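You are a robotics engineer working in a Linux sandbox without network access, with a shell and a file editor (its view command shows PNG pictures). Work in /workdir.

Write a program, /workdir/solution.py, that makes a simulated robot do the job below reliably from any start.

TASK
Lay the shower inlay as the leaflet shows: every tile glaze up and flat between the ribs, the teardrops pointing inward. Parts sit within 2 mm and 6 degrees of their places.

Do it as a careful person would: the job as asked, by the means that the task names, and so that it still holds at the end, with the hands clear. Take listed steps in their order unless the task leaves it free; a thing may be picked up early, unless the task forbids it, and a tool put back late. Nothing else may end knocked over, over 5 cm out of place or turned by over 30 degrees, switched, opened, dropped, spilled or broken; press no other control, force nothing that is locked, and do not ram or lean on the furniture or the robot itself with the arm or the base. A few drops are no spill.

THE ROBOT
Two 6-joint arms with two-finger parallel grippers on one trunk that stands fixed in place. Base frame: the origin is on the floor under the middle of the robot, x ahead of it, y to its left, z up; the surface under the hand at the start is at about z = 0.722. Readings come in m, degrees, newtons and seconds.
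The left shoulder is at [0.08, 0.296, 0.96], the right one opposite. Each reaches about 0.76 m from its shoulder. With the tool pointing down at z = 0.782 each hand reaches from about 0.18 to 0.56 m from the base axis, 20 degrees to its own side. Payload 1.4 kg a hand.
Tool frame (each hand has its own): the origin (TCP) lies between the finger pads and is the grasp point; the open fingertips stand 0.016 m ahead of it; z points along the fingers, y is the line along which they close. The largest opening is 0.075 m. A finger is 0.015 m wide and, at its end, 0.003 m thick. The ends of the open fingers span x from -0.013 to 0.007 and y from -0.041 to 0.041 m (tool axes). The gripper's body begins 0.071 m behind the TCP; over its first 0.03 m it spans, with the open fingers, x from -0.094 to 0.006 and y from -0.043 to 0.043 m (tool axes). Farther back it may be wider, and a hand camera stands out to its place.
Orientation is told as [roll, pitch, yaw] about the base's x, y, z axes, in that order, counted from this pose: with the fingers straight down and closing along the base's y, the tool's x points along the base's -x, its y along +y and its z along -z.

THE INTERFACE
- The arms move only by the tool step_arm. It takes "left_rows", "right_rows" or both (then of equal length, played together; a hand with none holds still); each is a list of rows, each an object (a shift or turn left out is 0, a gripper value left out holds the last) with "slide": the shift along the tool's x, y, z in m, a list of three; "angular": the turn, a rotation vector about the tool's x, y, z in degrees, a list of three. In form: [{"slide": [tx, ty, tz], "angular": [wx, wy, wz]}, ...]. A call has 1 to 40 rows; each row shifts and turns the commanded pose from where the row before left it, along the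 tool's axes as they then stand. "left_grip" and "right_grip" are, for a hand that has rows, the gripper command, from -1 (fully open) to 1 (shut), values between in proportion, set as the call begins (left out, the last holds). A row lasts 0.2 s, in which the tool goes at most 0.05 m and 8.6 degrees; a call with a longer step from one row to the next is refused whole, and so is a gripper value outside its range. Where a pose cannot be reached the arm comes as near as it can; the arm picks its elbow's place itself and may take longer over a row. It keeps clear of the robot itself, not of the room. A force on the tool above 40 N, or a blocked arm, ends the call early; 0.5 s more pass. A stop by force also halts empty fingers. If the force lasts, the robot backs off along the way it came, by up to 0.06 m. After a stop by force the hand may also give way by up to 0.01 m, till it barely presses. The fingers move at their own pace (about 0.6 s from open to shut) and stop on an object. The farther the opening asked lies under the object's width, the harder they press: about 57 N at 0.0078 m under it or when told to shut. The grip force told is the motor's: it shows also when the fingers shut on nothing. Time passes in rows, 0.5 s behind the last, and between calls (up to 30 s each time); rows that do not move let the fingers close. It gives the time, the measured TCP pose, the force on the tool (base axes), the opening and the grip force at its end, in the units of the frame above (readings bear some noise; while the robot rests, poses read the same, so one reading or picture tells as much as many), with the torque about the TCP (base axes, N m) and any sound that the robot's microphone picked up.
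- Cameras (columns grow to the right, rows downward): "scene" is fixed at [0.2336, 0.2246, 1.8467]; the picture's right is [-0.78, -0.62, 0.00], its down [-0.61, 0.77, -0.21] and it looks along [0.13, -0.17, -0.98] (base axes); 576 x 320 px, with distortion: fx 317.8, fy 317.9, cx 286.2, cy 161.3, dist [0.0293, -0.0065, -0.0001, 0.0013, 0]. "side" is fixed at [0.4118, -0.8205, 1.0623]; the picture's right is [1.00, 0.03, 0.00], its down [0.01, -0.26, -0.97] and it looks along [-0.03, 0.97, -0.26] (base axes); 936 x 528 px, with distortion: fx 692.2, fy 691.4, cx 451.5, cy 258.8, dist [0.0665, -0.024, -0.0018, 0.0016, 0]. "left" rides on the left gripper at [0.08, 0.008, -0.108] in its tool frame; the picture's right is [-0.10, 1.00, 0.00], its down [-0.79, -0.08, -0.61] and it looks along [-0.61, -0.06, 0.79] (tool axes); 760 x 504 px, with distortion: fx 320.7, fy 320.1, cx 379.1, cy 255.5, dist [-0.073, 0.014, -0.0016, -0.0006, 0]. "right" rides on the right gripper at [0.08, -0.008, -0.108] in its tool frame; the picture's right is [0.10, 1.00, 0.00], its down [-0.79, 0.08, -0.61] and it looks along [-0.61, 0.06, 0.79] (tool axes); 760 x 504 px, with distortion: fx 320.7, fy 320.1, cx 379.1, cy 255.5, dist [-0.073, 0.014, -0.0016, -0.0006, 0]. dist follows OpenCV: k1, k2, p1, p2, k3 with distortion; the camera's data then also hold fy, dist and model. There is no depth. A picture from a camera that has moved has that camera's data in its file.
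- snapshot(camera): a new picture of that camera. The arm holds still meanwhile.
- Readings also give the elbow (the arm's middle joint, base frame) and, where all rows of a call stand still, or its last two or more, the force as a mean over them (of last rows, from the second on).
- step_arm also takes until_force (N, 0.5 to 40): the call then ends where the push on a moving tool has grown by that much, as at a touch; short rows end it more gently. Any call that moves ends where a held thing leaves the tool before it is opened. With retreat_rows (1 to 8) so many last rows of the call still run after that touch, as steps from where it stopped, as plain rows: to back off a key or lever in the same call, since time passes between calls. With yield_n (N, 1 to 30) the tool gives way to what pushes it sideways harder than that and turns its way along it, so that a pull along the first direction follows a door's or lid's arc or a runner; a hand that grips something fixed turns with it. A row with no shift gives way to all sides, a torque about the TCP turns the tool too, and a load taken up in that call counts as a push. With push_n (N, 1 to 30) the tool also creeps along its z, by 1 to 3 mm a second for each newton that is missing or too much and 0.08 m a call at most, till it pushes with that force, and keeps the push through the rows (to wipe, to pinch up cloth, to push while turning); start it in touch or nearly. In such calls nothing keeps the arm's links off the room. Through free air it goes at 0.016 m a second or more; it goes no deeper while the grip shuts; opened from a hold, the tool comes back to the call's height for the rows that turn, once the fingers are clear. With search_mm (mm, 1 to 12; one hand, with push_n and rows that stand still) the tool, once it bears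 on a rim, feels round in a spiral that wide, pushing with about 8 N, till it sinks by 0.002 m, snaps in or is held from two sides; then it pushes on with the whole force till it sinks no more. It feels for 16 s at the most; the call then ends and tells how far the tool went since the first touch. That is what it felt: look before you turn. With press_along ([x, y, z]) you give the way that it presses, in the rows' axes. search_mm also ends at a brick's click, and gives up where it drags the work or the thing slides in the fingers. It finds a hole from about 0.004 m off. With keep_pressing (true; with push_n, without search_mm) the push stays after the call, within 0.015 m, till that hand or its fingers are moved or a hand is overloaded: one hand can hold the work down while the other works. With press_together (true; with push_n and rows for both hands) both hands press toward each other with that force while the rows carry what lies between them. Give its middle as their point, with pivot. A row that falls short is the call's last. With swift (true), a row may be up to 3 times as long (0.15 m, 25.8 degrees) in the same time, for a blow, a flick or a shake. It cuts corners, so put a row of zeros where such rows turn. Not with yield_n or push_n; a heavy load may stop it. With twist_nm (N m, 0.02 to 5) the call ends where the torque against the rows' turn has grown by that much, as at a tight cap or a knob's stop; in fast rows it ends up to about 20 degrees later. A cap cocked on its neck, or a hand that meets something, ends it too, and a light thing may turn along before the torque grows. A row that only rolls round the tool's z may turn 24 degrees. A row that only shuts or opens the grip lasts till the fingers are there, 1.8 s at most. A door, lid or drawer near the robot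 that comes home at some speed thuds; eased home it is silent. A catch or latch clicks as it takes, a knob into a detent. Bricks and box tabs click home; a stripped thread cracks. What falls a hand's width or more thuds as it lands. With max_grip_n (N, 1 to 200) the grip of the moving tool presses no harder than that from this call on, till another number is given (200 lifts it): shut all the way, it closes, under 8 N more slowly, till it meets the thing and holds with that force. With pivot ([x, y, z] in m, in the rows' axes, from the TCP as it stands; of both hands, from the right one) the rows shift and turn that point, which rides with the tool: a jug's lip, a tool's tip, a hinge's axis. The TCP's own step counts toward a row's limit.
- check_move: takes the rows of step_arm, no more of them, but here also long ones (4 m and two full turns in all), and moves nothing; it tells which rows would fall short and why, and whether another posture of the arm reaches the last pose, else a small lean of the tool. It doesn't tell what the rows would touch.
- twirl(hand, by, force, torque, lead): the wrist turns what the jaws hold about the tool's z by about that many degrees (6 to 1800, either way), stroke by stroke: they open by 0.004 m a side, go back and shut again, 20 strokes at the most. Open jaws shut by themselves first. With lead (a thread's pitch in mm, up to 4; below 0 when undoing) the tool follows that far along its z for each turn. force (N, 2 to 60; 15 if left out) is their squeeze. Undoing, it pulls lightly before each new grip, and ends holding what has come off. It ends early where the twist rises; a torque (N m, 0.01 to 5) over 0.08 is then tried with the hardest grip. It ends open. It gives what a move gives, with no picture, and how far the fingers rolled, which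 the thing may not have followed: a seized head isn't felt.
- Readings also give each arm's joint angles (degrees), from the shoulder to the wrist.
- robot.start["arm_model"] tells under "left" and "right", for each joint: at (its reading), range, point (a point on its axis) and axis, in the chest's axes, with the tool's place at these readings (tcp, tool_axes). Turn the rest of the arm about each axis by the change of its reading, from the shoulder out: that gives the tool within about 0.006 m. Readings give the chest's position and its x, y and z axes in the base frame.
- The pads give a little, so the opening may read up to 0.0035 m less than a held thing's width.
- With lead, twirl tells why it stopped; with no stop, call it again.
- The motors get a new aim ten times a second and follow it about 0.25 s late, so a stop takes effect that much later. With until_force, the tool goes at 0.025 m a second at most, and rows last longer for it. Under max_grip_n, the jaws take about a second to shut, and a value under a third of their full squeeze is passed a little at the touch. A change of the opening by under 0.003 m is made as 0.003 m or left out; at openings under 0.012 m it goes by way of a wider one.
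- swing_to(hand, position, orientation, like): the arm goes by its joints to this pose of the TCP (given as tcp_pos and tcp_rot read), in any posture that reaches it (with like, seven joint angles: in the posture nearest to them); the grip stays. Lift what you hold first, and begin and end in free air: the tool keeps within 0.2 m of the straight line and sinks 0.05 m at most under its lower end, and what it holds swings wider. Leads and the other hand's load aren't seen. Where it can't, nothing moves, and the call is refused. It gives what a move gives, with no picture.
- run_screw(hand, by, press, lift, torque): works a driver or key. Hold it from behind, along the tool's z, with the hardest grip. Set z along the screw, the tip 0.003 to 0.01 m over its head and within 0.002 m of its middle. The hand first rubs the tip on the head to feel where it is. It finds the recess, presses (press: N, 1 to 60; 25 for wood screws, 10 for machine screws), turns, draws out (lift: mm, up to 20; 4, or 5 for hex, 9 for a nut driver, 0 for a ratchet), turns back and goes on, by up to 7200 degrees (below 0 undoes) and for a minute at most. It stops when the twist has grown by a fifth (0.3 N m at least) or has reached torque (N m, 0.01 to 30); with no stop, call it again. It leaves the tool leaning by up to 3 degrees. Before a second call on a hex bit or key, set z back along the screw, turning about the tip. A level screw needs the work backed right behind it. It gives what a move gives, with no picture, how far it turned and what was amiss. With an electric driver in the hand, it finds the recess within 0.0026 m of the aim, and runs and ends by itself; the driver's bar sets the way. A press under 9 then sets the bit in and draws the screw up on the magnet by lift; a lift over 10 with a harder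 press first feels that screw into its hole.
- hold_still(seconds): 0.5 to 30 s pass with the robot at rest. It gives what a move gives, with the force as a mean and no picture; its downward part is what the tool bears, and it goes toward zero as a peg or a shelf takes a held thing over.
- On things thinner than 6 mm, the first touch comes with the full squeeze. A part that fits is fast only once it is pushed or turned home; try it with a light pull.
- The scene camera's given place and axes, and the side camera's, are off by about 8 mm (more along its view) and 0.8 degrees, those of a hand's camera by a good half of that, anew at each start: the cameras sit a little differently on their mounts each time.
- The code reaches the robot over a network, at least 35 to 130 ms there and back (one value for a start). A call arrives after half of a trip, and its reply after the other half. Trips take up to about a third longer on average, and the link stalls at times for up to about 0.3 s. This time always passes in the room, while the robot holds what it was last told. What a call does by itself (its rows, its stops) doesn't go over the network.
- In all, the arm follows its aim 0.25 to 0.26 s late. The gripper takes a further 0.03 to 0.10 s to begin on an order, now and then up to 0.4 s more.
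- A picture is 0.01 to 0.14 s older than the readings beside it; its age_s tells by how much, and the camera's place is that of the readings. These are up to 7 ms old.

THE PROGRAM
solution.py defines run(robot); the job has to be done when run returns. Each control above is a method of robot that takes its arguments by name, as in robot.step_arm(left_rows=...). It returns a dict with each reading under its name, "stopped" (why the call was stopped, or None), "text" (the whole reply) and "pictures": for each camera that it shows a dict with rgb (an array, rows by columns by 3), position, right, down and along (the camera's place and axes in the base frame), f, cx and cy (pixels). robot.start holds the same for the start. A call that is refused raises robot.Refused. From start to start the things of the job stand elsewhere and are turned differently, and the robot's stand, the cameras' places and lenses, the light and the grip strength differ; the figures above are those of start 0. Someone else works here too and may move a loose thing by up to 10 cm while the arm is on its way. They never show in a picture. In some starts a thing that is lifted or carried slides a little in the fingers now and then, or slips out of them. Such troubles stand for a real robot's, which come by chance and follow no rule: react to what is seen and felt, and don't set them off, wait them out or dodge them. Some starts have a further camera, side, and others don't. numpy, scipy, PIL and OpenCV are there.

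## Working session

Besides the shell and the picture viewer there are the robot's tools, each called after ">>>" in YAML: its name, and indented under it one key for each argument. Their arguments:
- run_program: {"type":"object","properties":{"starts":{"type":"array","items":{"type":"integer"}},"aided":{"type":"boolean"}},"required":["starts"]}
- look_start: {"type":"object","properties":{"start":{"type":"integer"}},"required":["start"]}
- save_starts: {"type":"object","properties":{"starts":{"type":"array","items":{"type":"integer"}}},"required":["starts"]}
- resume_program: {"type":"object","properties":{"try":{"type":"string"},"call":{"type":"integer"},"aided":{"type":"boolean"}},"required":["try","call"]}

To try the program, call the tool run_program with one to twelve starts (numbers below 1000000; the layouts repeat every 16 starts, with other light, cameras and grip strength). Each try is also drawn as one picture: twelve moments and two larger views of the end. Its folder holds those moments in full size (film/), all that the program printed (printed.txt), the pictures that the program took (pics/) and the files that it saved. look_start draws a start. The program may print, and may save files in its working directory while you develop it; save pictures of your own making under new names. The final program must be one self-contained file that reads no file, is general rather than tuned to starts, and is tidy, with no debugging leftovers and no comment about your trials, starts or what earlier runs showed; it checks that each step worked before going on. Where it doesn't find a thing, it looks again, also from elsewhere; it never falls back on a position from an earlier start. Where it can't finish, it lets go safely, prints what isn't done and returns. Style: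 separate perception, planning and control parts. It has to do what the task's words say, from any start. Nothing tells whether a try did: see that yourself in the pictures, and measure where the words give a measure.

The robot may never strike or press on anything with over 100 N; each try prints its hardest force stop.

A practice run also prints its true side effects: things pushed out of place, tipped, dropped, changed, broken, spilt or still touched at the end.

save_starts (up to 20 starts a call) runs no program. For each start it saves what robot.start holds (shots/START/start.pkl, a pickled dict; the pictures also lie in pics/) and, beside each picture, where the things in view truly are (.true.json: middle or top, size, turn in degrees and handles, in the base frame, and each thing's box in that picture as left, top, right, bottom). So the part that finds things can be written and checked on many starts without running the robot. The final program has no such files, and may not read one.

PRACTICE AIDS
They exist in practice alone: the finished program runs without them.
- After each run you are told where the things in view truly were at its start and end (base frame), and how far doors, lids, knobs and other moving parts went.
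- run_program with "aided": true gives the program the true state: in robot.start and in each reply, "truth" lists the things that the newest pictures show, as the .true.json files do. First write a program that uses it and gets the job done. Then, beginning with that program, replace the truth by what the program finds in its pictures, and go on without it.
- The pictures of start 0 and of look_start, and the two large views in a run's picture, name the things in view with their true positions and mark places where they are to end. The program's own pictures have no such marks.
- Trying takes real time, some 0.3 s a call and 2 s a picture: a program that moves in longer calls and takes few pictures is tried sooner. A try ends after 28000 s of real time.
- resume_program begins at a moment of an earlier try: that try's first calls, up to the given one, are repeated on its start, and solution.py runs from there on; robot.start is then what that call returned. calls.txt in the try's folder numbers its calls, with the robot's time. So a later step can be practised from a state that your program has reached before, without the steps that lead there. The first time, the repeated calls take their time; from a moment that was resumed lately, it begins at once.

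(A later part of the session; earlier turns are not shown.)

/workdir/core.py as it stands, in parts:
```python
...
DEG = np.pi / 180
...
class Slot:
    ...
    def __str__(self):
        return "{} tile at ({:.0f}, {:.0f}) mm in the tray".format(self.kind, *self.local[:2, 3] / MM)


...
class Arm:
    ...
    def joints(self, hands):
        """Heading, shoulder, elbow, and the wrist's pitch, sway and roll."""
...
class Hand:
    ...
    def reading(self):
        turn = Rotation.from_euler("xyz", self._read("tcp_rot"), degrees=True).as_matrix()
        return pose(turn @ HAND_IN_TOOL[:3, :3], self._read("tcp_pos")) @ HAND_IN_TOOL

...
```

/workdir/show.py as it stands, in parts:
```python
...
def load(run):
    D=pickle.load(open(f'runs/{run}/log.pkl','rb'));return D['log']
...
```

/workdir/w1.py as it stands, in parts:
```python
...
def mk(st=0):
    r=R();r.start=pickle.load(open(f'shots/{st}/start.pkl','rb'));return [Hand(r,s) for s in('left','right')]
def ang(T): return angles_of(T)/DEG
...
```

```bash
cd /workdir && for s in 1 6 8 10 13; do echo "== $s"; grep -v -E '^\s+(#|adjust)|^LOOSE' runs/012_start$s/log.txt | sed 's/green tile at//; s/mm in the tray//; s/  */ /g' | cut -c1-175 | uniq | head -32; done
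```

```text
== 1
TRAY 0.5002 0.0536 -2.18 missing set() looks 9
PLAN drag green left 4.65 [680.19 246.12 722. ] [-88.97 -0. 0. ] spot [ 0.24 10.93 17.35] att [ 85.13 -0. -30. ] way [-43.3 -25. ] None 6.6s t 87.0
PLAN take green left 3.29 [643.99 226.65 722. ] [88.09 -0. 0. ] grasp [180. -5. 21.] [51.3 -0.9 7.1] 27.2 (-94, 0) 0.1s t 132.5
 took 13.3 35.6 grip [53.98 0. -6.56] [-179.97 -5.3 -0.27]
 steer True z 17.9 err [-0.48 0.67 0.56] [-0.16 0.44 -0.11]
 steer True z 10.9 err [ 0.14 -0.23 0.77] [ 0.26 -0.63 0.17]
 steer True z 9.8 err [0.8 0.09 0.14] [-0.09 1.12 -0.05]
 steer True z 2.0 err [0.56 0.11 1.33] [ 0.12 -1.04 -0.35]
CHECK (-94, 0) 41
PLAN drag green right 10.35 [730.77 -28.31 722. ] [64.36 -0. 0. ] spot [-53.55 -1.47 17.74] att [108.96 -0. -40. ] way [-45. -77.94] None 4.9s t 125.9
PLAN drag green right 9.99 [723.87 -43.63 722. ] [64.66 -0. 0. ] spot [-98.49 -1.78 17.35] att [104.98 0. -30. ] way [-45. -77.94] None 4.9s t 210.8
PLAN take green right 8.51 [ 697.66 -101.65 722. ] [64.32 -0. 0. ] grasp [ -0. 25. -15.] [-91.1 -0.5 7.5] 27.2 (94, 0) 4.7s t 236.4
 took 13.7 36.1 grip [ 79.97 0. -45.97] [ 0.04 -24.91 -0.07]
 steer True z 18.9 err [ 0.24 0.47 -0.14] [-0.09 -0.35 -0. ]
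 steer True z 11.9 err [0.49 0.07 1.05] [-0.37 0.13 -0.36]
 steer False z 10.8 err [0.87 0.01 0.51] [-0.35 -0.58 0.32]
 steer True z 18.9 err [ 0.16 -0.02 0.65] [ 0.08 -0.3 -0.1 ]
 steer True z 11.9 err [ 0.81 -0.27 -0.41] [ 0.03 0.31 -0.59]
 steer False z 10.8 err [2.23 0.26 0.24] [-0.25 -0.61 -0.39]
 steer True z 18.9 err [-0.09 -0.83 0.56] [-0.23 -0.58 -0.34]
 steer True z 11.9 err [0.08 0.8 0.44] [ 0.09 -0.46 -0.13]
 steer True z 10.8 err [ 0.04 -0. 1.56] [ 0.09 -0.01 -0.28]
 steer False z 3.0 err [-0.32 -3.78 2.55] [ 0.27 0.13 -0.58]
CHECK (94, 0) 115
== 6
TRAY 0.5011 0.1562 -1.34 missing set() looks 11
PLAN drag green left 5.90 [699.56 293.47 722. ] [-1.12 -0. 0. ] spot [-100. 0. 16.] att [-0.47 20. 0. ] way [-50. 0.] None 5.7s t 118.1
PLAN take green left 5.19 [681.57 294.51 722. ] [-1.21 -0. 0. ] grasp [-0. 20. 0.] [-76.7 0. 9.5] 27.2 (94, 0) 6.4s t 151.0
TROUBLE the tile is not where it was
PLAN take green left 5.64 [681.56 294.09 722. ] [-1.31 -0. 0. ] grasp [-0. 20. 0.] [-76.7 0. 9.5] 27.2 (94, 0) 6.6s t 183.9
TROUBLE the tile is not where it was
PLAN take green left 5.78 [681.85 293.93 722. ] [-1.22 -0. 0. ] grasp [-0. 15. 0.] [-92.4 0. 9.5] 27.2 (94, 0) 6.8s t 204.6
 took 13.4 43.1 grip [ 86.17 0. -33.28] [ -0. -15.2 0. ]
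 steer True z 18.9 err [ 0.62 -0.37 -0.9 ] [-0.2 -0.13 -0.38]
 steer True z 11.9 err [-0.85 0.56 0.71] [-0.24 -0.13 -0.18]
 steer True z 10.8 err [-0.39 0.47 2.02] [-0.17 -0.13 -0.13]
 steer True z 3.0 err [ 0.62 -0.01 1.68] [ 0.21 1.46 -0.36]
CHECK (94, 0) 43
PLAN drag green right 5.07 [ 719.46 -147.17 722. ] [81.75 -0. 0. ] spot [ 0.74 -10.53 17.74] att [-77.21 -0. 40. ] way [-77.94 -45. ] None 4.4s t 110.2
PLAN take green right 3.00 [ 657.23 -157.96 722. ] [68.39 -0. 0. ] grasp [ -0. 5. -15.] [-79.3 -0.5 7.5] 27.2 (-94, 0) 0.1s t 282.7
TROUBLE the tile is not where it was
PLAN take green right 3.25 [ 657.23 -157.96 722. ] [68.39 -0. 0. ] grasp [ -0. 10. -15.] [-63.2 -0.5 7.5] 27.2 (-94, 0) 0.1s t 294.1
 took 13.4 44.0 grip [ 58.49 0. -20.47] [ 0.02 -10.38 -0.09]
 !! play right stopped in row 24 (right hand): the force on the tool passed its limit at 40 N (the readings are from after the stop); the commanded pose is now the measured on
TROUBLE the right hand did not get there
 !! play right stopped in row 8 (right hand): the force on the tool changed by as much as was asked; the commanded pose now lies on the row's line, as far along as the tool go
NO PLAN [' (-94, 0) '] [] 0.0s
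TROUBLE no tile can be had
NO PLAN [' (-94, 0) '] [] 0.0s
TROUBLE no tile can be had
NO PLAN [' (-94, 0) '] [] 0.0s
TROUBLE no tile can be had
NO PLAN [' (-94, 0) '] [] 0.0s
TROUBLE no tile can be had
NO PLAN [' (-94, 0) '] [] 0.0s
TROUBLE no tile can be had
NO PLAN [' (-94, 0) '] [] 0.0s
== 8
TRAY 0.5062 0.0696 -1.83 missing set() looks 6
PLAN drag green right 5.34 [ 687.64 -101.91 722. ] [-102.35 -0. 0. ] spot [-0.59 10.86 17.35] att [-87.86 -10. 30. ] way [-35. -60.62] None 4.2s t 69.5
PLAN take green right 4.76 [ 667.2 -116.65 722. ] [-105.28 -0. 0. ] grasp [180. 10. -21.] [63.2 0.9 7.1] 27.2 (-94, 0) 3.4s t 96.1
 took 13.4 50.1 grip [ 60.51 0. -21.48] [-179.95 9.97 0.27]
 steer True z 17.9 err [0.67 0.01 0.76] [0.19 0.44 0.28]
 steer True z 10.9 err [0.65 0.72 0.3 ] [-0.32 0.58 0.54]
 steer False z 9.8 err [-0.92 1.83 2.87] [-0.35 1.08 0.02]
 steer True z 17.9 err [ 0.02 0.62 -0.08] [-0.41 0.1 -0.07]
 steer True z 10.9 err [-0.49 -0.2 -1.76] [-0.12 0.22 -0.25]
 steer True z 9.8 err [-0.54 0.4 1.3 ] [-0.13 -0.56 -0.23]
 steer False z 2.0 err [-1.49 -0. -1.68] [-0.1 0.76 -0.07]
 steer True z 17.9 err [ 0.3 -0.07 0.02] [0.1 0.74 0.16]
 steer True z 10.9 err [ 0.05 0.25 -0.18] [-0.18 -0.05 -0.09]
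 steer False z 9.8 err [1.96 1.68 1.41] [-0.33 0.75 0.58]
CHECK (-94, 0) 85
PLAN drag green left 5.01 [724.64 151.94 722. ] [86.96 -0. 0. ] spot [ 0.23 -10.93 17.35] att [ 92.56 -10. -30. ] way [-77.94 45. ] None 5.3s t 65.7
PLAN drag green left 5.84 [724.56 151.86 722. ] [86.62 -0. 0. ] spot [ -0.33 -10.64 17.74] att [-102.45 -0. 40. ] way [-70. 0.] None 4.2s t 241.1
NO PLAN [' (94, 0) '] [] 0.0s
TROUBLE no tile can be had
NO PLAN [' (94, 0) '] [] 0.0s
TROUBLE no tile can be had
PLAN take green left 4.82 [659.91 160.95 722. ] [67.99 -0. 0. ] grasp [180. -5. 15.] [51.3 -0.5 7.5] 27.2 (94, 0) 2.8s t 382.5
 took 13.4 49.9 grip [52.38 0. -4.72] [-179.99 -4.98 -0.09]
 !! play left stopped in row 2 (left hand): the force on the tool passed its limit at 40 N (the readings are from after the stop); the commanded pose is now the measured one t
 steer False z 18.9 err [ -6.75 -16.18 -8.98] [ 1.17 0.33 -2.72]
 !! play left stopped in row 2 (left hand): the force on the tool passed its limit at 40 N (the readings are from after the stop); the commanded pose is now the measured one t
 steer False z 18.9 err [ -6.38 -16.4 -9.74] [ 1.34 1.98 -3.13]
 !! play left stopped in row 3 (left hand): the force on the tool passed its limit at 40 N (the readings are from after the stop); the commanded pose is now the measured one t
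 steer False z 18.9 err [ -6.31 -16.4 -9.79] [ 1.34 2.01 -3.2 ]
CHECK (94, 0) 121
== 10
TRAY 0.3971 0.0441 -0.24 missing set() looks 11
PLAN take green right 1.02 [ 593.42 -169.43 722. ] [103.21 -0. 0. ] grasp [ 0. -5. -8.] [-51.3 -0.1 8.5] 27.2 (-94, 0) 0.2s t 86.1
 took 13.5 35.1 grip [52.16 0. -4.8 ] [-0. 5.29 -0.01]
 steer True z 17.9 err [-0.29 -0.34 -1.49] [-0.21 -0.62 0.11]
 steer True z 10.9 err [-0.23 -0.28 -0.31] [-0.61 0.45 -0.36]
 steer True z 9.8 err [-0.36 -0.47 0.32] [-0.5 -0.09 -0.45]
 steer True z 2.0 err [0.27 0.31 0.63] [-0.03 0.74 -0.02]
CHECK (-94, 0) 36
PLAN take green left 1.39 [545.86 520.37 722. ] [15.12 -0. 0. ] grasp [-0. 5. 0.] [-49.3 0. 9.5] 27.2 (94, 0) 0.1s t 106.4
TROUBLE the tile is not where it was
PLAN take green left 1.58 [469.52 542.05 722. ] [15.03 -0. 0. ] grasp [-0. -0. 0.] [-65.6 0. 9.5] 27.2 (94, 0) 0.1s t 170.2
 took 13.5 35.7 grip [65.97 0. -8.77] [-0. 0.04 -0. ]
 steer True z 17.9 err [-0.21 -0.48 -2.08] [-0.11 -0.21 -0.13]
 steer True z 10.9 err [1.21 0.43 0.19] [ 0.12 -0.11 -0.08]
 steer False z 9.8 err [ 0.72 -0.69 0.75] [0.75 1.47 0.38]
 steer True z 17.9 err [ 0.14 0.44 -0.05] [-0.08 0.54 0.03]
 steer True z 10.9 err [0.91 0.49 2.21] [-0.13 0.78 0.13]
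 steer False z 9.8 err [-3.11 -0.04 0.64] [-0.44 -4.6 -0.43]
 steer True z 17.9 err [ 0.27 0.66 -0.55] [ 0.21 -0.59 -0.34]
 steer True z 10.9 err [-0.46 0.27 -0.34] [-0.14 -0.52 -0.55]
 steer False z 9.8 err [ 0.53 -0.99 -1.02] [ 0.47 0.34 -0.23]
CHECK (94, 0) 101
== 13
TRAY 0.4882 0.0033 0.37 missing set() looks 13
PLAN take green left 1.36 [428.03 670.22 722. ] [ 0.27 -0. 0. ] grasp [-0. -0. 8.] [-50.6 0.1 8.5] 27.2 (-94, 0) 0.2s t 108.9
TROUBLE the tile is not where it was
PLAN take green left 5.98 [655.22 159.97 722. ] [-94.46 -0. 0. ] grasp [-0. 5. 26.] [-64.3 0.5 8.5] 27.2 (-94, 0) 7.8s t 118.3
 took 13.4 42.5 grip [ 63.06 0. -19.79] [-0.05 -4.94 0.53]
 !! play left stopped in row 24 (left hand): the held thing left the tool; the commanded pose is now the measured one t: 143.5 | left_tcp_pos: [0.4796, 0.0571, 0.7983] | left_
TROUBLE the left hand did not get there
PLAN drag green left 34.54 [742.67 -11.99 722. ] [97.15 -0. 0. ] spot [99.74 -1.53 18.21] att [ 87.39 -10. -55. ] way [ 0. 90.] None 0.7s t 152.4
TROUBLE the tile is not where it was
PLAN drag green right 8.37 [730.38 -28.05 722. ] [96.71 -0. 0. ] spot [ 0.01 -10.15 18.21] att [-83.1 0. 55. ] way [-77.94 -45. ] None 2.4s t 114.9
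PLAN drag green right 10.76 [742.77 -16.07 722. ] [96.68 -0. 0. ] spot [-54.31 -9.98 18.21] att [123.26 -0. -55. ] way [-90. 0.] None 3.9s t 251.6
TROUBLE the tile is not where it was
PLAN drag green right 10.71 [742.77 -16.07 722. ] [96.68 -0. 0. ] spot [-54.31 -9.98 18.21] att [123.26 -10. -55. ] way [-77.94 -45. ] None 4.0s t 313.4
TROUBLE the tile is not where it was
PLAN drag green right 9.12 [698.19 27.07 722. ] [97.1 -0. 0. ] spot [ 1.38 -9.77 18.01] att [-33.1 30. 48. ] way [-77.94 -45. ] None 5.8s t 353.9
PLAN drag green right 6.90 [677. 18.43 722. ] [93.99 -0. 0. ] spot [ 0.29 -10.65 17.74] att [-77.99 -0. 40. ] way [-35. -60.62] None 7.5s t 427.7
TROUBLE the tile is not where it was
PLAN drag green right 7.38 [677.56 18.48 722. ] [94.27 -0. 0. ] spot [ 0.8 -10.51 17.74] att [-63. 10. 40.] way [-43.3 -25. ] None 7.3s t 494.3
TROUBLE the tile is not where it was
PLAN drag green right 7.96 [675.74 17.65 722. ] [94.25 -0. 0. ] spot [-54.34 -10.56 17.74] att [112.74 -0. -40. ] way [-51.96 -30. ] None 7.5s t 577.6
TROUBLE the tile is not where it was
PLAN drag green right 7.37 [675.74 17.65 722. ] [94.25 -0. 0. ] spot [ 1.65 -9.85 17.74] att [-32.99 30. 40. ] way [-35. -60.62] None 7.6s t 631.5
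PLAN drag green left 5.89 [654.1 5.77 722. ] [86.4 -0. 0. ] spot [ 53.87 -10.34 17.74] att [-126.59 -0. 40. ] way [-35. -60.62] None 9.0s t 711.9
TROUBLE the tile is not where it was
PLAN take green right 6.37 [652.97 6.16 722. ] [86.62 -0. 0. ] grasp [ 0. 10. -26.] [-78.2 -0.5 8.5] 27.2 (-94, 0) 9.0s t 694.9
 took 13.4 41.3 grip [ 75.56 0. -27.23] [ 0.08 -9.81 -0.53]
 steer True z 17.9 err [ 0.03 -0.18 0.6 ] [ 0.21 -0.14 0.02]
 steer True z 10.9 err [-0.32 0.23 -1.09] [-0.14 0.49 0.37]
 steer True z 9.8 err [ 0.13 -0.63 0.94] [-0.14 -0.85 -0.2 ]
 steer False z 2.0 err [ 0.09 -0.47 4.02] [-0.07 -0.11 0.33]
 steer True z 17.9 err [-0.01 0.17 1.73] [ 0.3 -0.27 -0.45]
 steer True z 10.9 err [-1.46 -0.07 -1.46] [-0.34 -0.17 -0.08]
```

```bash
cd /workdir && grep -B4 -A3 '!! play' runs/012_start6/log.txt | cut -c1-420 | head -14; echo; grep -B8 -A1 '!! play' runs/012_start8/log.txt | cut -c1-420 | head -12; grep -n -i 'force on the tool passed' runs/012_start6/calls.txt | cut -c1-200; head -c 300 runs/012_start6/calls.txt
```

```text
  #52 r sure11 d[-0.06  0.35 -0.08 -1.16 -0.95 -1.04] z24.3
    adjust [  0.22   0.05   0.28  -0.42   1.33 -16.77] lag [ 0.25 -0.75  1.54] F [-5.  -2.3  0. ]
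  #53 r sure11 d[-0.04  0.2  -0.   -0.93  0.7  -0.99] z6.9
  took 13.4 44.0 grip [ 58.49   0.   -20.47] [  0.02 -10.38  -0.09]
  !! play right stopped in row 24 (right hand): the force on the tool passed its limit at 40 N (the readings are from after the stop); the commanded pose is now the measured one t: 308.1 | left_tcp_pos: [0.3274, 0.4146, 0.9171] | left_tcp_rot: [1.9, 4.4, 17.8] | left_force: [0.6, 0.4, 0.2] | left_torque: [0.02, 0.0, -0.01] | left_gripper_width: 0.0192 | left_finger_force: 0.0 | left_joint angles: [-21.4, 19.1, 0.0, 9
TROUBLE the right hand did not get there
  !! play right stopped in row 8 (right hand): the force on the tool changed by as much as was asked; the commanded pose now lies on the row's line, as far along as the tool got t: 310.4 | left_tcp_pos: [0.3275, 0.4146, 0.9172] | left_tcp_rot: [1.9, 4.4, 17.8] | left_force: [-0.1, -0.7, 0.2] | left_torque: [0.02, 0.0, 0.0] | left_gripper_width: 0.0192 | left_finger_force: 0.1 | left_joint angles: [-21.4, 19.1, 0.0, 9
    adjust [  0.     0.     0.     0.     0.   -48.16] lag [0. 0. 0.] F [-4.2 -4.1 -0.6]
  #54 r sure11 d[ 0.    0.24  0.06 -1.04 -0.86 -0.38] z135.9 loose 18
  #55 r sure10 d[-0.01  0.14  0.06 -0.61  0.47 -0.55] z137.2 loose 18

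    adjust [ -0.05   0.13   0.08   1.43   1.89 -13.53] lag [-0.07 -0.86  0.34] F [-3.7  0.6  0.6]
  #114 l sure11 d[ 0.05 -0.   -0.07 -0.48 -0.11  0.49] z9.4
    adjust [ 0.07  0.03 -0.04 -0.56 -0.46 -1.29] lag [-0.33 -0.59  0.12] F [ 0.4 -0.2 -0.3]
  #115 l sure11 d[ 0.01  0.03  0.07 -0.18  0.28 -0.32] z7.6
  took 13.4 49.9 grip [52.38  0.   -4.72] [-179.99   -4.98   -0.09]
  #116 l sure11 d[-0.14  0.    0.16 -0.99  2.35 -0.65] z42.2 load 0.83/101 g[51.86  0.08 -4.12][-179.67   -2.      0.06] w13.4
    adjust [ 2.94 -0.44  0.19  3.71 -1.63 -6.99] lag [-10.22   2.3  -12.24] F [-34.1  16.9   1.1]
  #117 l sure11 d[-0.22  0.31  0.17 -5.43  3.83 -1.09] z27.9 load 0.61/103 g[52.61  0.02 -4.46][-179.88   -3.67   -0.05] w13.4
  !! play left stopped in row 2 (left hand): the force on the tool passed its limit at 40 N (the readings are from after the stop); the commanded pose is now the measured one t: 410.8 | left_tcp_pos: [0.5893, 0.0358, 0.7763] | left_tcp_rot: [-9.7, 2.6, 88.5] | left_force: [-26.5, 15.2, 17.3] | left_torque: [-0.35, 0.16, -0.09] | left_gripper_width: 0.0134 | left_finger_force: 49.9 | left_joint angles: [22.9, 81.0, 0.
    adjust [-0.31 -1.9  -0.33 11.83 -7.08  8.26] lag [0. 0. 0.] F [-26.5  15.2  17.3]
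  #118 l sure11 d[-0.2   0.99  0.21 -4.21  2.48 -3.94] z26.9 load 0.57/103 g[52.84 -0.01 -4.55][179.98  -4.13  -0.09] w13.4
  steer False z 18.9 err [ -6.75 -16.18  -8.98] [ 1.17  0.33 -2.72]
1 3.2 s step_arm
2 4.1 s step_arm
3 4.2 s snapshot
4 5.5 s step_arm
5 5.6 s snapshot
6 8.0 s step_arm
7 9.8 s step_arm
8 10.7 s step_arm
9 10.8 s snapshot
10 12.1 s step_arm
11 12.2 s snapshot
12 14.6 s step_arm
13 19.4 s step_arm
14 19.6 s snapshot
15 23.4 s step_arm
16 23.5 s snapshot
17 29.0 s st
```

```bash
cd /workdir && cat > x1.py <<'EOF'
from w1 import *
from show import load
H=mk(8);L=load('012_start8')
for n in range(112,121):
    e=L[n];h=H[0];print(n,h.arm.joints(e['hand'])/DEG,e['hand'][:3,3],ang(e['hand']))
H=mk(6);L=load('012_start6')
for n in range(52,54):
    e=L[n];h=H[1];print(n,h.arm.joints(e['hand'])/DEG,e['hand'][:3,3],ang(e['hand']))
print(H[0].robot.start['arm_model']['left']['range'])
EOF
python x1.py; grep -n '30[0-9]\.\|31[0-2]\.' runs/012_start6/calls.txt | cut -c1-150; ls runs/012_start6/film
```

```text
112 [-13.98  84.02   0.    66.22   2.88 -97.85] [0.68 0.21 0.77] [-112.11   -5.09   15.44]
113 [-13.94  87.25   0.    63.34   2.93 -97.9 ] [0.68 0.21 0.74] [-112.11   -5.1    15.1 ]
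114 [-13.59  88.5    0.    62.13   2.7  -98.09] [0.68 0.21 0.73] [-111.96   -4.92   15.08]
115 [-13.6   88.68   0.    62.05   2.71 -98.09] [0.68 0.21 0.73] [-111.97   -4.92   14.97]
116 [-23.44  83.95   0.    74.43   0.26 110.89] [0.59 0.02 0.76] [87.63 -2.57 -7.43]
117 [-23.79  85.21   0.    75.16   1.54 111.78] [0.58 0.02 0.75] [88.12 -0.76 -6.02]
118 [-23.38  85.42   0.    75.01   0.11 112.41] [0.58 0.02 0.75] [89.14 -2.12 -5.41]
119 [-23.1   85.52   0.    75.    -0.77 112.34] [0.58 0.02 0.75] [89.33 -2.89 -5.  ]
120 [-23.06  85.53   0.    75.02  -0.92 112.31] [0.58 0.02 0.75] [89.34 -3.02 -4.91]
52 [12.23 74.99 21.9  51.39 -0.17 57.27] [ 0.63 -0.22  0.75] [ 68.17   9.81 -15.12]
53 [12.26 76.02 23.72 48.42  0.59 57.39] [ 0.63 -0.22  0.73] [ 68.38  10.47 -14.85]
[[-148.0, 173.0], [-88.0, 118.0], [0.0, 0.0], [2.0, 175.0], [-88.0, 88.0], [2.0, 178.0], [-118.0, 118.0]]
143:143 301.4 s step_arm
144:144 301.5 s snapshot
145:145 302.8 s step_arm
146:146 308.1 s step_arm
147:147 310.4 s step_arm
148:148 311.7 s step_arm
00_0s.png
01_29s.png
02_69s.png
03_96s.png
04_125s.png
05_164s.png
06_224s.png
07_279s.png
08_349s.png
09_437s.png
10_543s.png
11_648s.png
```

```bash
cd /workdir && python show.py 012_start6 53,54,55,43,44,-1 f; cp tmp/v.png tmp/v6.png; python show.py 012_start8 115,116,117,121,85,86 f; python -c "
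import cv2,numpy as np
cv2.imwrite('tmp/v.png',np.vstack([cv2.imread('tmp/v6.png'),cv2.imread('tmp/v.png')]))"
```

```text
(no output)
```

View /workdir/tmp/v.png

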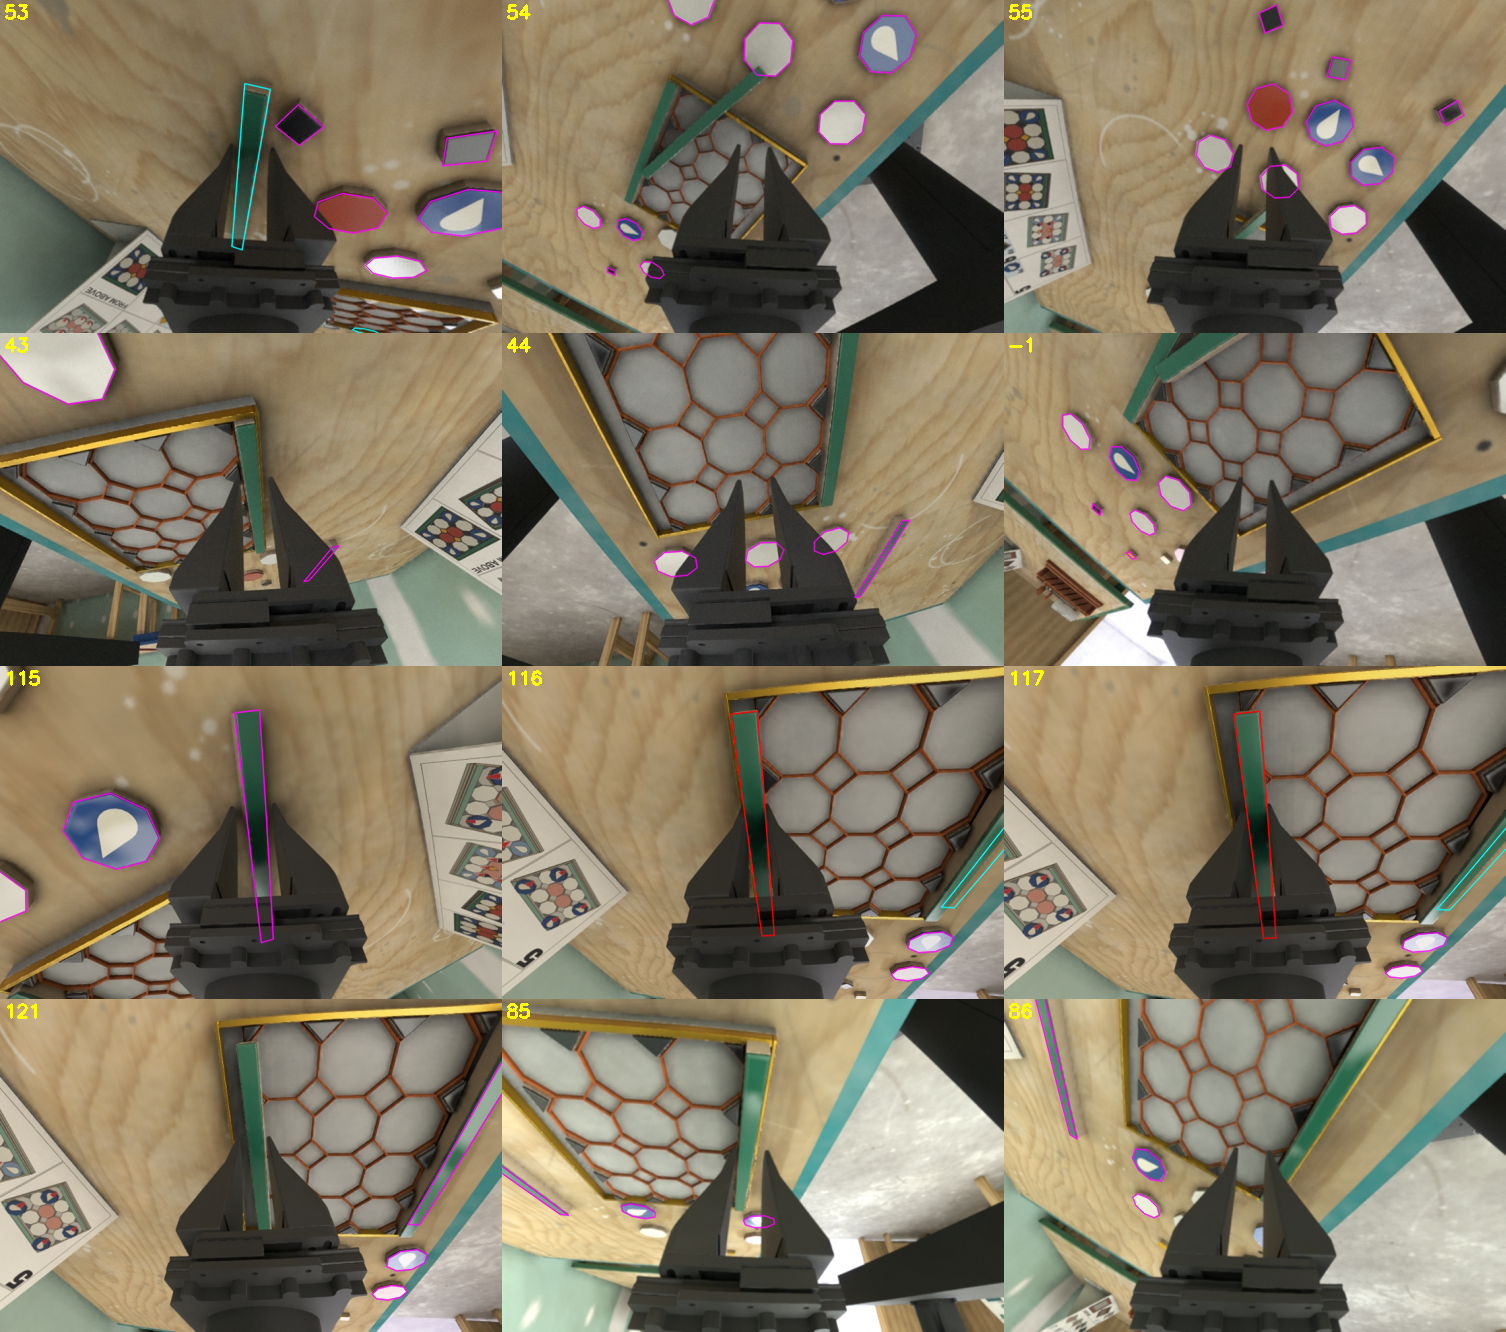

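```bash
cd /workdir && cat > x1.py <<'EOF'
from w1 import *
H=mk(8);h=H[0]
h.reply={'left_tcp_pos':[0.5893, 0.0358, 0.7763],'left_tcp_rot':[-9.7, 2.6, 88.5]};print(h.arm.joints(h.reading())/DEG)
EOF
python x1.py; sed -n '/^PLAN take green left 1.58/,/^CHECK/p' runs/012_start10/log.txt | sed 's/  */ /g; s/sure11 //' | cut -c1-150 | head -64
```

```text
[-22.87  81.17   6.44  68.65   1.13 111.49]
PLAN take green left 1.58 [469.52 542.05 722. ] [15.03 -0. 0. ] grasp [-0. -0. 0.] [-65.6 0. 9.5] 27.2 green tile at (94, 0) mm in the tray 0.1s t 170
 #40 l sure10 d[-0.12 0.08 -0.07 -0.33 -0.78 -0.3 ] z53.2 loose 19
 #41 l sure10 d[-0.08 -0.01 -0.05 0.14 -0.49 0.23] z23.4
 adjust [ 0.07 -0.04 0.1 0.23 0.16 -13.92] lag [-0.5 -0.18 0.69] F [-0.7 -0.5 0.8]
 #42 l sure10 d[-0.05 -0.04 -0.02 0.11 -0.15 -0.11] z8.8
 took 13.5 35.7 grip [65.97 0. -8.77] [-0. 0.04 -0. ]
 #43 l d[ 0.16 -0.06 -0.11 -0.63 -0.02 0.17] z46.5 load 0.91/87 g[65.8 -0.24 -8.55][-0.17 -0.2 0.25] w13.5
 adjust [ 0. -0. 0.03 0.54 -1.37 -9.65] lag [-1.38 1.5 -0.55] F [ 1.4 -0.8 -1.5]
 #44 l d[ 0.07 0.05 0. 0.19 0.49 -0.17] z35.9 load 0.80/85 g[65.99 -0.23 -8.62][-0.11 0.06 0.24] w13.5
 adjust [ 0. 0. 0.04 0.76 -0.82 0. ] lag [-0.2 0.92 -0.75] F [-2.3 1.4 -0.1]
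 #45 l d[-0.01 -0.02 0.06 0.13 0.19 0.11] z35.9 load 0.87/84 g[65.83 -0.23 -8.53][-0.17 -0.16 0.25] w13.5
 adjust [-0. -0. 0.1 -0.78 -0.03 0. ] lag [-0.47 1.36 -1.85] F [ 1.2 0.2 -2. ]
 #46 l d[ 0.07 0. -0.03 -0.3 -0.04 -0.31] z34.5 load 0.88/87 g[66.09 -0.24 -8.66][-0.1 0.2 0.24] w13.5
 steer True z 17.9 err [-0.21 -0.48 -2.08] [-0.11 -0.21 -0.13]
 #47 l d[ 0.01 -0. -0. -0.01 -0.01 -0. ] z34.5 load 0.83/87 g[66.08 -0.23 -8.65][-0.1 0.21 0.23] w13.5
 adjust [-0. -0. 0.08 0.39 -0.09 -4.66] lag [-0.86 0.95 -0.68] F [-0.8 1.2 -1. ]
 #48 l d[ 0. -0.01 -0.05 -0.03 -0.17 0.33] z31.3 load 0.84/87 g[66.16 -0.22 -8.69][-0.07 0.29 0.22] w13.5
 adjust [ 0. 0. 0.09 0.39 0.45 -1.23] lag [-1.22 0.5 0.05] F [-0.5 -0.5 -0.4]
 #49 l d[ 0. 0.02 -0.02 0.07 -0.06 0.01] z30.9 load 0.84/85 g[66.11 -0.19 -8.7 ][-0.04 0.19 0.18] w13.5
 adjust [ 0. 0. 0.08 0.29 0.47 -0.9 ] lag [-0.57 0.36 -0.15] F [-1.3 1.8 -1. ]
 #50 l d[-0.02 -0.02 -0.04 -0.24 -0.76 0.17] z29.9 load 0.78/85 g[66.2 -0.25 -8.67][-0.08 0.36 0.25] w13.5
 steer True z 10.9 err [1.21 0.43 0.19] [ 0.12 -0.11 -0.08]
 #51 l d[-0. -0. 0. -0. -0. -0.] z29.9 load 0.84/84 g[66.21 -0.28 -8.66][-0.1 0.37 0.28] w13.5
 adjust [ 0. -0. -0.07 -0.05 4.45 -0. ] lag [-2. 0.83 -2.14] F [ 2.4 -1.8 -1.7]
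 #52 l d[ 0.06 0.1 -0.26 -1.15 -1.41 -0.57] z27.2 load 0.77/88 g[66.2 -0.23 -8.69][-0.06 0.33 0.23] w13.5
 adjust [-0. -0. -0.16 2.28 0.53 0. ] lag [-1. -0.25 -0.35] F [-0.3 -0.9 -1. ]
 #53 l d[ 0.02 -0.02 -0.06 -0.13 -0.5 0.42] z29.6 load 0.89/61 g[65.88 -0.06 -8.73][-0.08 -0.16 0.06] w13.5
 adjust [-0. -0. -0.14 -0.92 0.9 0. ] lag [-0.72 0.07 -2.28] F [ 1.9 -1.5 -1.8]
 #54 l d[ 0.03 0. -0.11 -0.43 -0.48 -0.32] z27.4 load 0.75/62 g[66.26 -0.27 -8.68][-0.08 0.41 0.26] w13.5
 adjust [ 0. 0. 0.17 -0.17 0.4 0. ] lag [-1.32 -0.43 -2.98] F [ 1.5 -1.1 -1.8]
 #55 l d[-0.06 0.01 0.06 0.33 -0.09 0.02] z26.8 load 0.63/65 g[65.62 -0.2 -8.38][-0.82 -0.53 0.16] w13.5
 adjust [-0. 0. 0.69 -0.63 -0.05 -0. ] lag [-0.71 -0.69 -2.68] F [ 1.3 -0.5 -1.1]
 #56 l d[-0.01 -0.04 -0.06 0.27 0.18 -0.03] z27.1 load 0.71/48 g[66.15 -0.08 -8.79][0.05 0.21 0.07] w13.5
 adjust [-0. -0. -0.31 -0.2 0.36 -0. ] lag [-0.51 -1.04 -2.58] F [ 1.2 -0.4 -1.1]
 #57 l d[-0.01 -0. 0. -0.02 0.01 -0.08] z27.1 load 0.58/75 g[63.97 0.05 -8.14][-0.53 -2.76 -0.15] w13.5
 adjust [-2.36 -0.05 0.1 -0.76 -1.03 -2.3 ] lag [ 0.27 0.31 -1.5 ] F [ 2.6 -1.1 -1. ]
 #58 l d[ 0.05 -0.04 -0.16 -0.55 -1.12 0.05] z26.1 load 0.48/83 g[65.98 0.1 -8.68][-0.83 -0.09 -0.13] w13.5
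 adjust [ 1.71 -0.04 0.43 -0.7 0.16 2.05] lag [ 0.43 -1.29 -0.49] F [-2.7 0.7 -2.6]
 #59 l d[-0.06 0.01 0.11 0.62 0.87 0.17] z29.3 load 0.58/52 g[65.75 0.05 -8.64][-0.75 -0.34 -0.09] w13.5
 adjust [ 0. 0. -0.03 -0.88 0.02 0. ] lag [-0.25 -1.59 -1.48] F [ 1.6 -1. -0.4]
 #60 l d[-0. 0.01 0.02 -0.08 0.2 -0.24] z28.0 load 0.75/86 g[66.3 -0.26 -8.7 ][-0.06 0.48 0.25] w13.5
 steer False z 9.8 err [ 0.72 -0.69 0.75] [0.75 1.47 0.38]
 #61 l d[ 0.02 0.08 0.01 -0.33 -0.11 -0.28] z39.0 load 0.87/85 g[66.01 -0.21 -8.62][-0.08 0.03 0.21] w13.5
 adjust [-0. 0. -0.51 1.87 -3.56 0. ] lag [-0.4 0.96 -0.07] F [-2.2 0.6 -0.8]
 #62 l d[ 0.01 -0.05 0.11 0.35 0.94 0.11] z41.9 load 0.94/88 g[65.86 -0.19 -8.58][-0.11 -0.16 0.19] w13.5
 adjust [-0. 0. -0.28 -0.43 -0.87 -6.24] lag [-1.49 1.23 -0.04] F [ 0.7 0. -0.5]
 #63 l d[ 0.07 0.02 -0.01 -0.05 0.23 -0.05] z35.6 load 0.91/86 g[66.08 -0.2 -8.66][-0.06 0.11 0.2 ] w13.5
 adjust [-0. 0. -0.22 0.8 -0.36 0. ] lag [-1.73 1.46 -0.95] F [ 1.2 -0.5 -1.5]
 #64 l d[ 0.04 -0.02 0.03 -0.05 0.03 -0.09] z34.7 load 0.81/87 g[66.13 -0.24 -8.65][-0.08 0.21 0.24] w13.5
 adjust [ 0. -0. 0.06 0.43 -0.22 0.51] lag [-2.16 1.68 -1.46] F [ 1.7 -0.7 -0.7]
 #65 l d[ 0.01 -0. -0. -0.04 -0.02 0. ] z34.7 load 0.83/86 g[66.13 -0.22 -8.66][-0.06 0.21 0.22] w13.5
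 adjust [ 0. 0. 0.04 0.46 -0.2 0.52] lag [-1.19 1.22 -0.97] F [ 2.8 -1.2 -0.4]
 #66 l d[ 0.03 0.11 -0. -0.31 0.28 -0.27] z35.5 load 0.85/88 g[66.05 -0.21 -8.63][-0.07 0.08 0.21] w13.5
 steer True z 17.9 err [ 0.14 0.44 -0.05] [-0.08 0.54 0.03]
 #67 l d[-0. 0.01 -0. -0.01 -0.01 -0.04] z35.4 load 0.83/88 g[66.06 -0.2 -8.64][-0.05 0.1 0.19] w13.5
 adjust [ 0. 0. 0.05 -0.22 0.11 -6.55] lag [-1.06 0.6 0.19] F [ 0.7 -0.4 -0.5]
 #68 l d[-0.03 -0.03 -0.03 0.26 0.13 0.54] z30.7 load 0.80/83 g[66.17 -0.24 -8.65][-0.07 0.25 0.24] w13.5
 steer True z 10.9 err [0.91 0.49 2.21] [-0.13 0.78 0.13]
 #69 l d[-0. -0.01 -0. -0. 0. 0.02] z30.7 load 0.78/83 g[66.14 -0.25 -8.64][-0.07 0.23 0.25] w13.5
 adjust [ 1.01 0.1 0.09 -0.27 3.96 -2.03] lag [-1.33 0.67 -1.13] F [ 0.3 0.2 -1.6]
 #70 l d[-0. 0.02 -0.1 -0.43 -1.03 -0.07] z27.2 load 0.63/77 g[63.59 -0.07 -7.89][-0.86 -3.22 -0.07] w13.5
 adjust [-3.01 -0.16 0.65 -0.33 -0.65 -3.07] lag [-0.42 1.63 -1.51] F [ 0.6 -0.7 -0.6]
 #71 l d[ 0.13 -0.14 -0.18 -0.34 -1.14 0.12] z23.9 load 0.52/82 g[66. 0.01 -8.62][-0.92 -0.08 -0.04] w13.5
 adjust [ 1.81 0.21 0.46 -0.69 1.15 4.04] lag [-0.29 0.51 -0.89] F [-0.2 1. -1.2]
```

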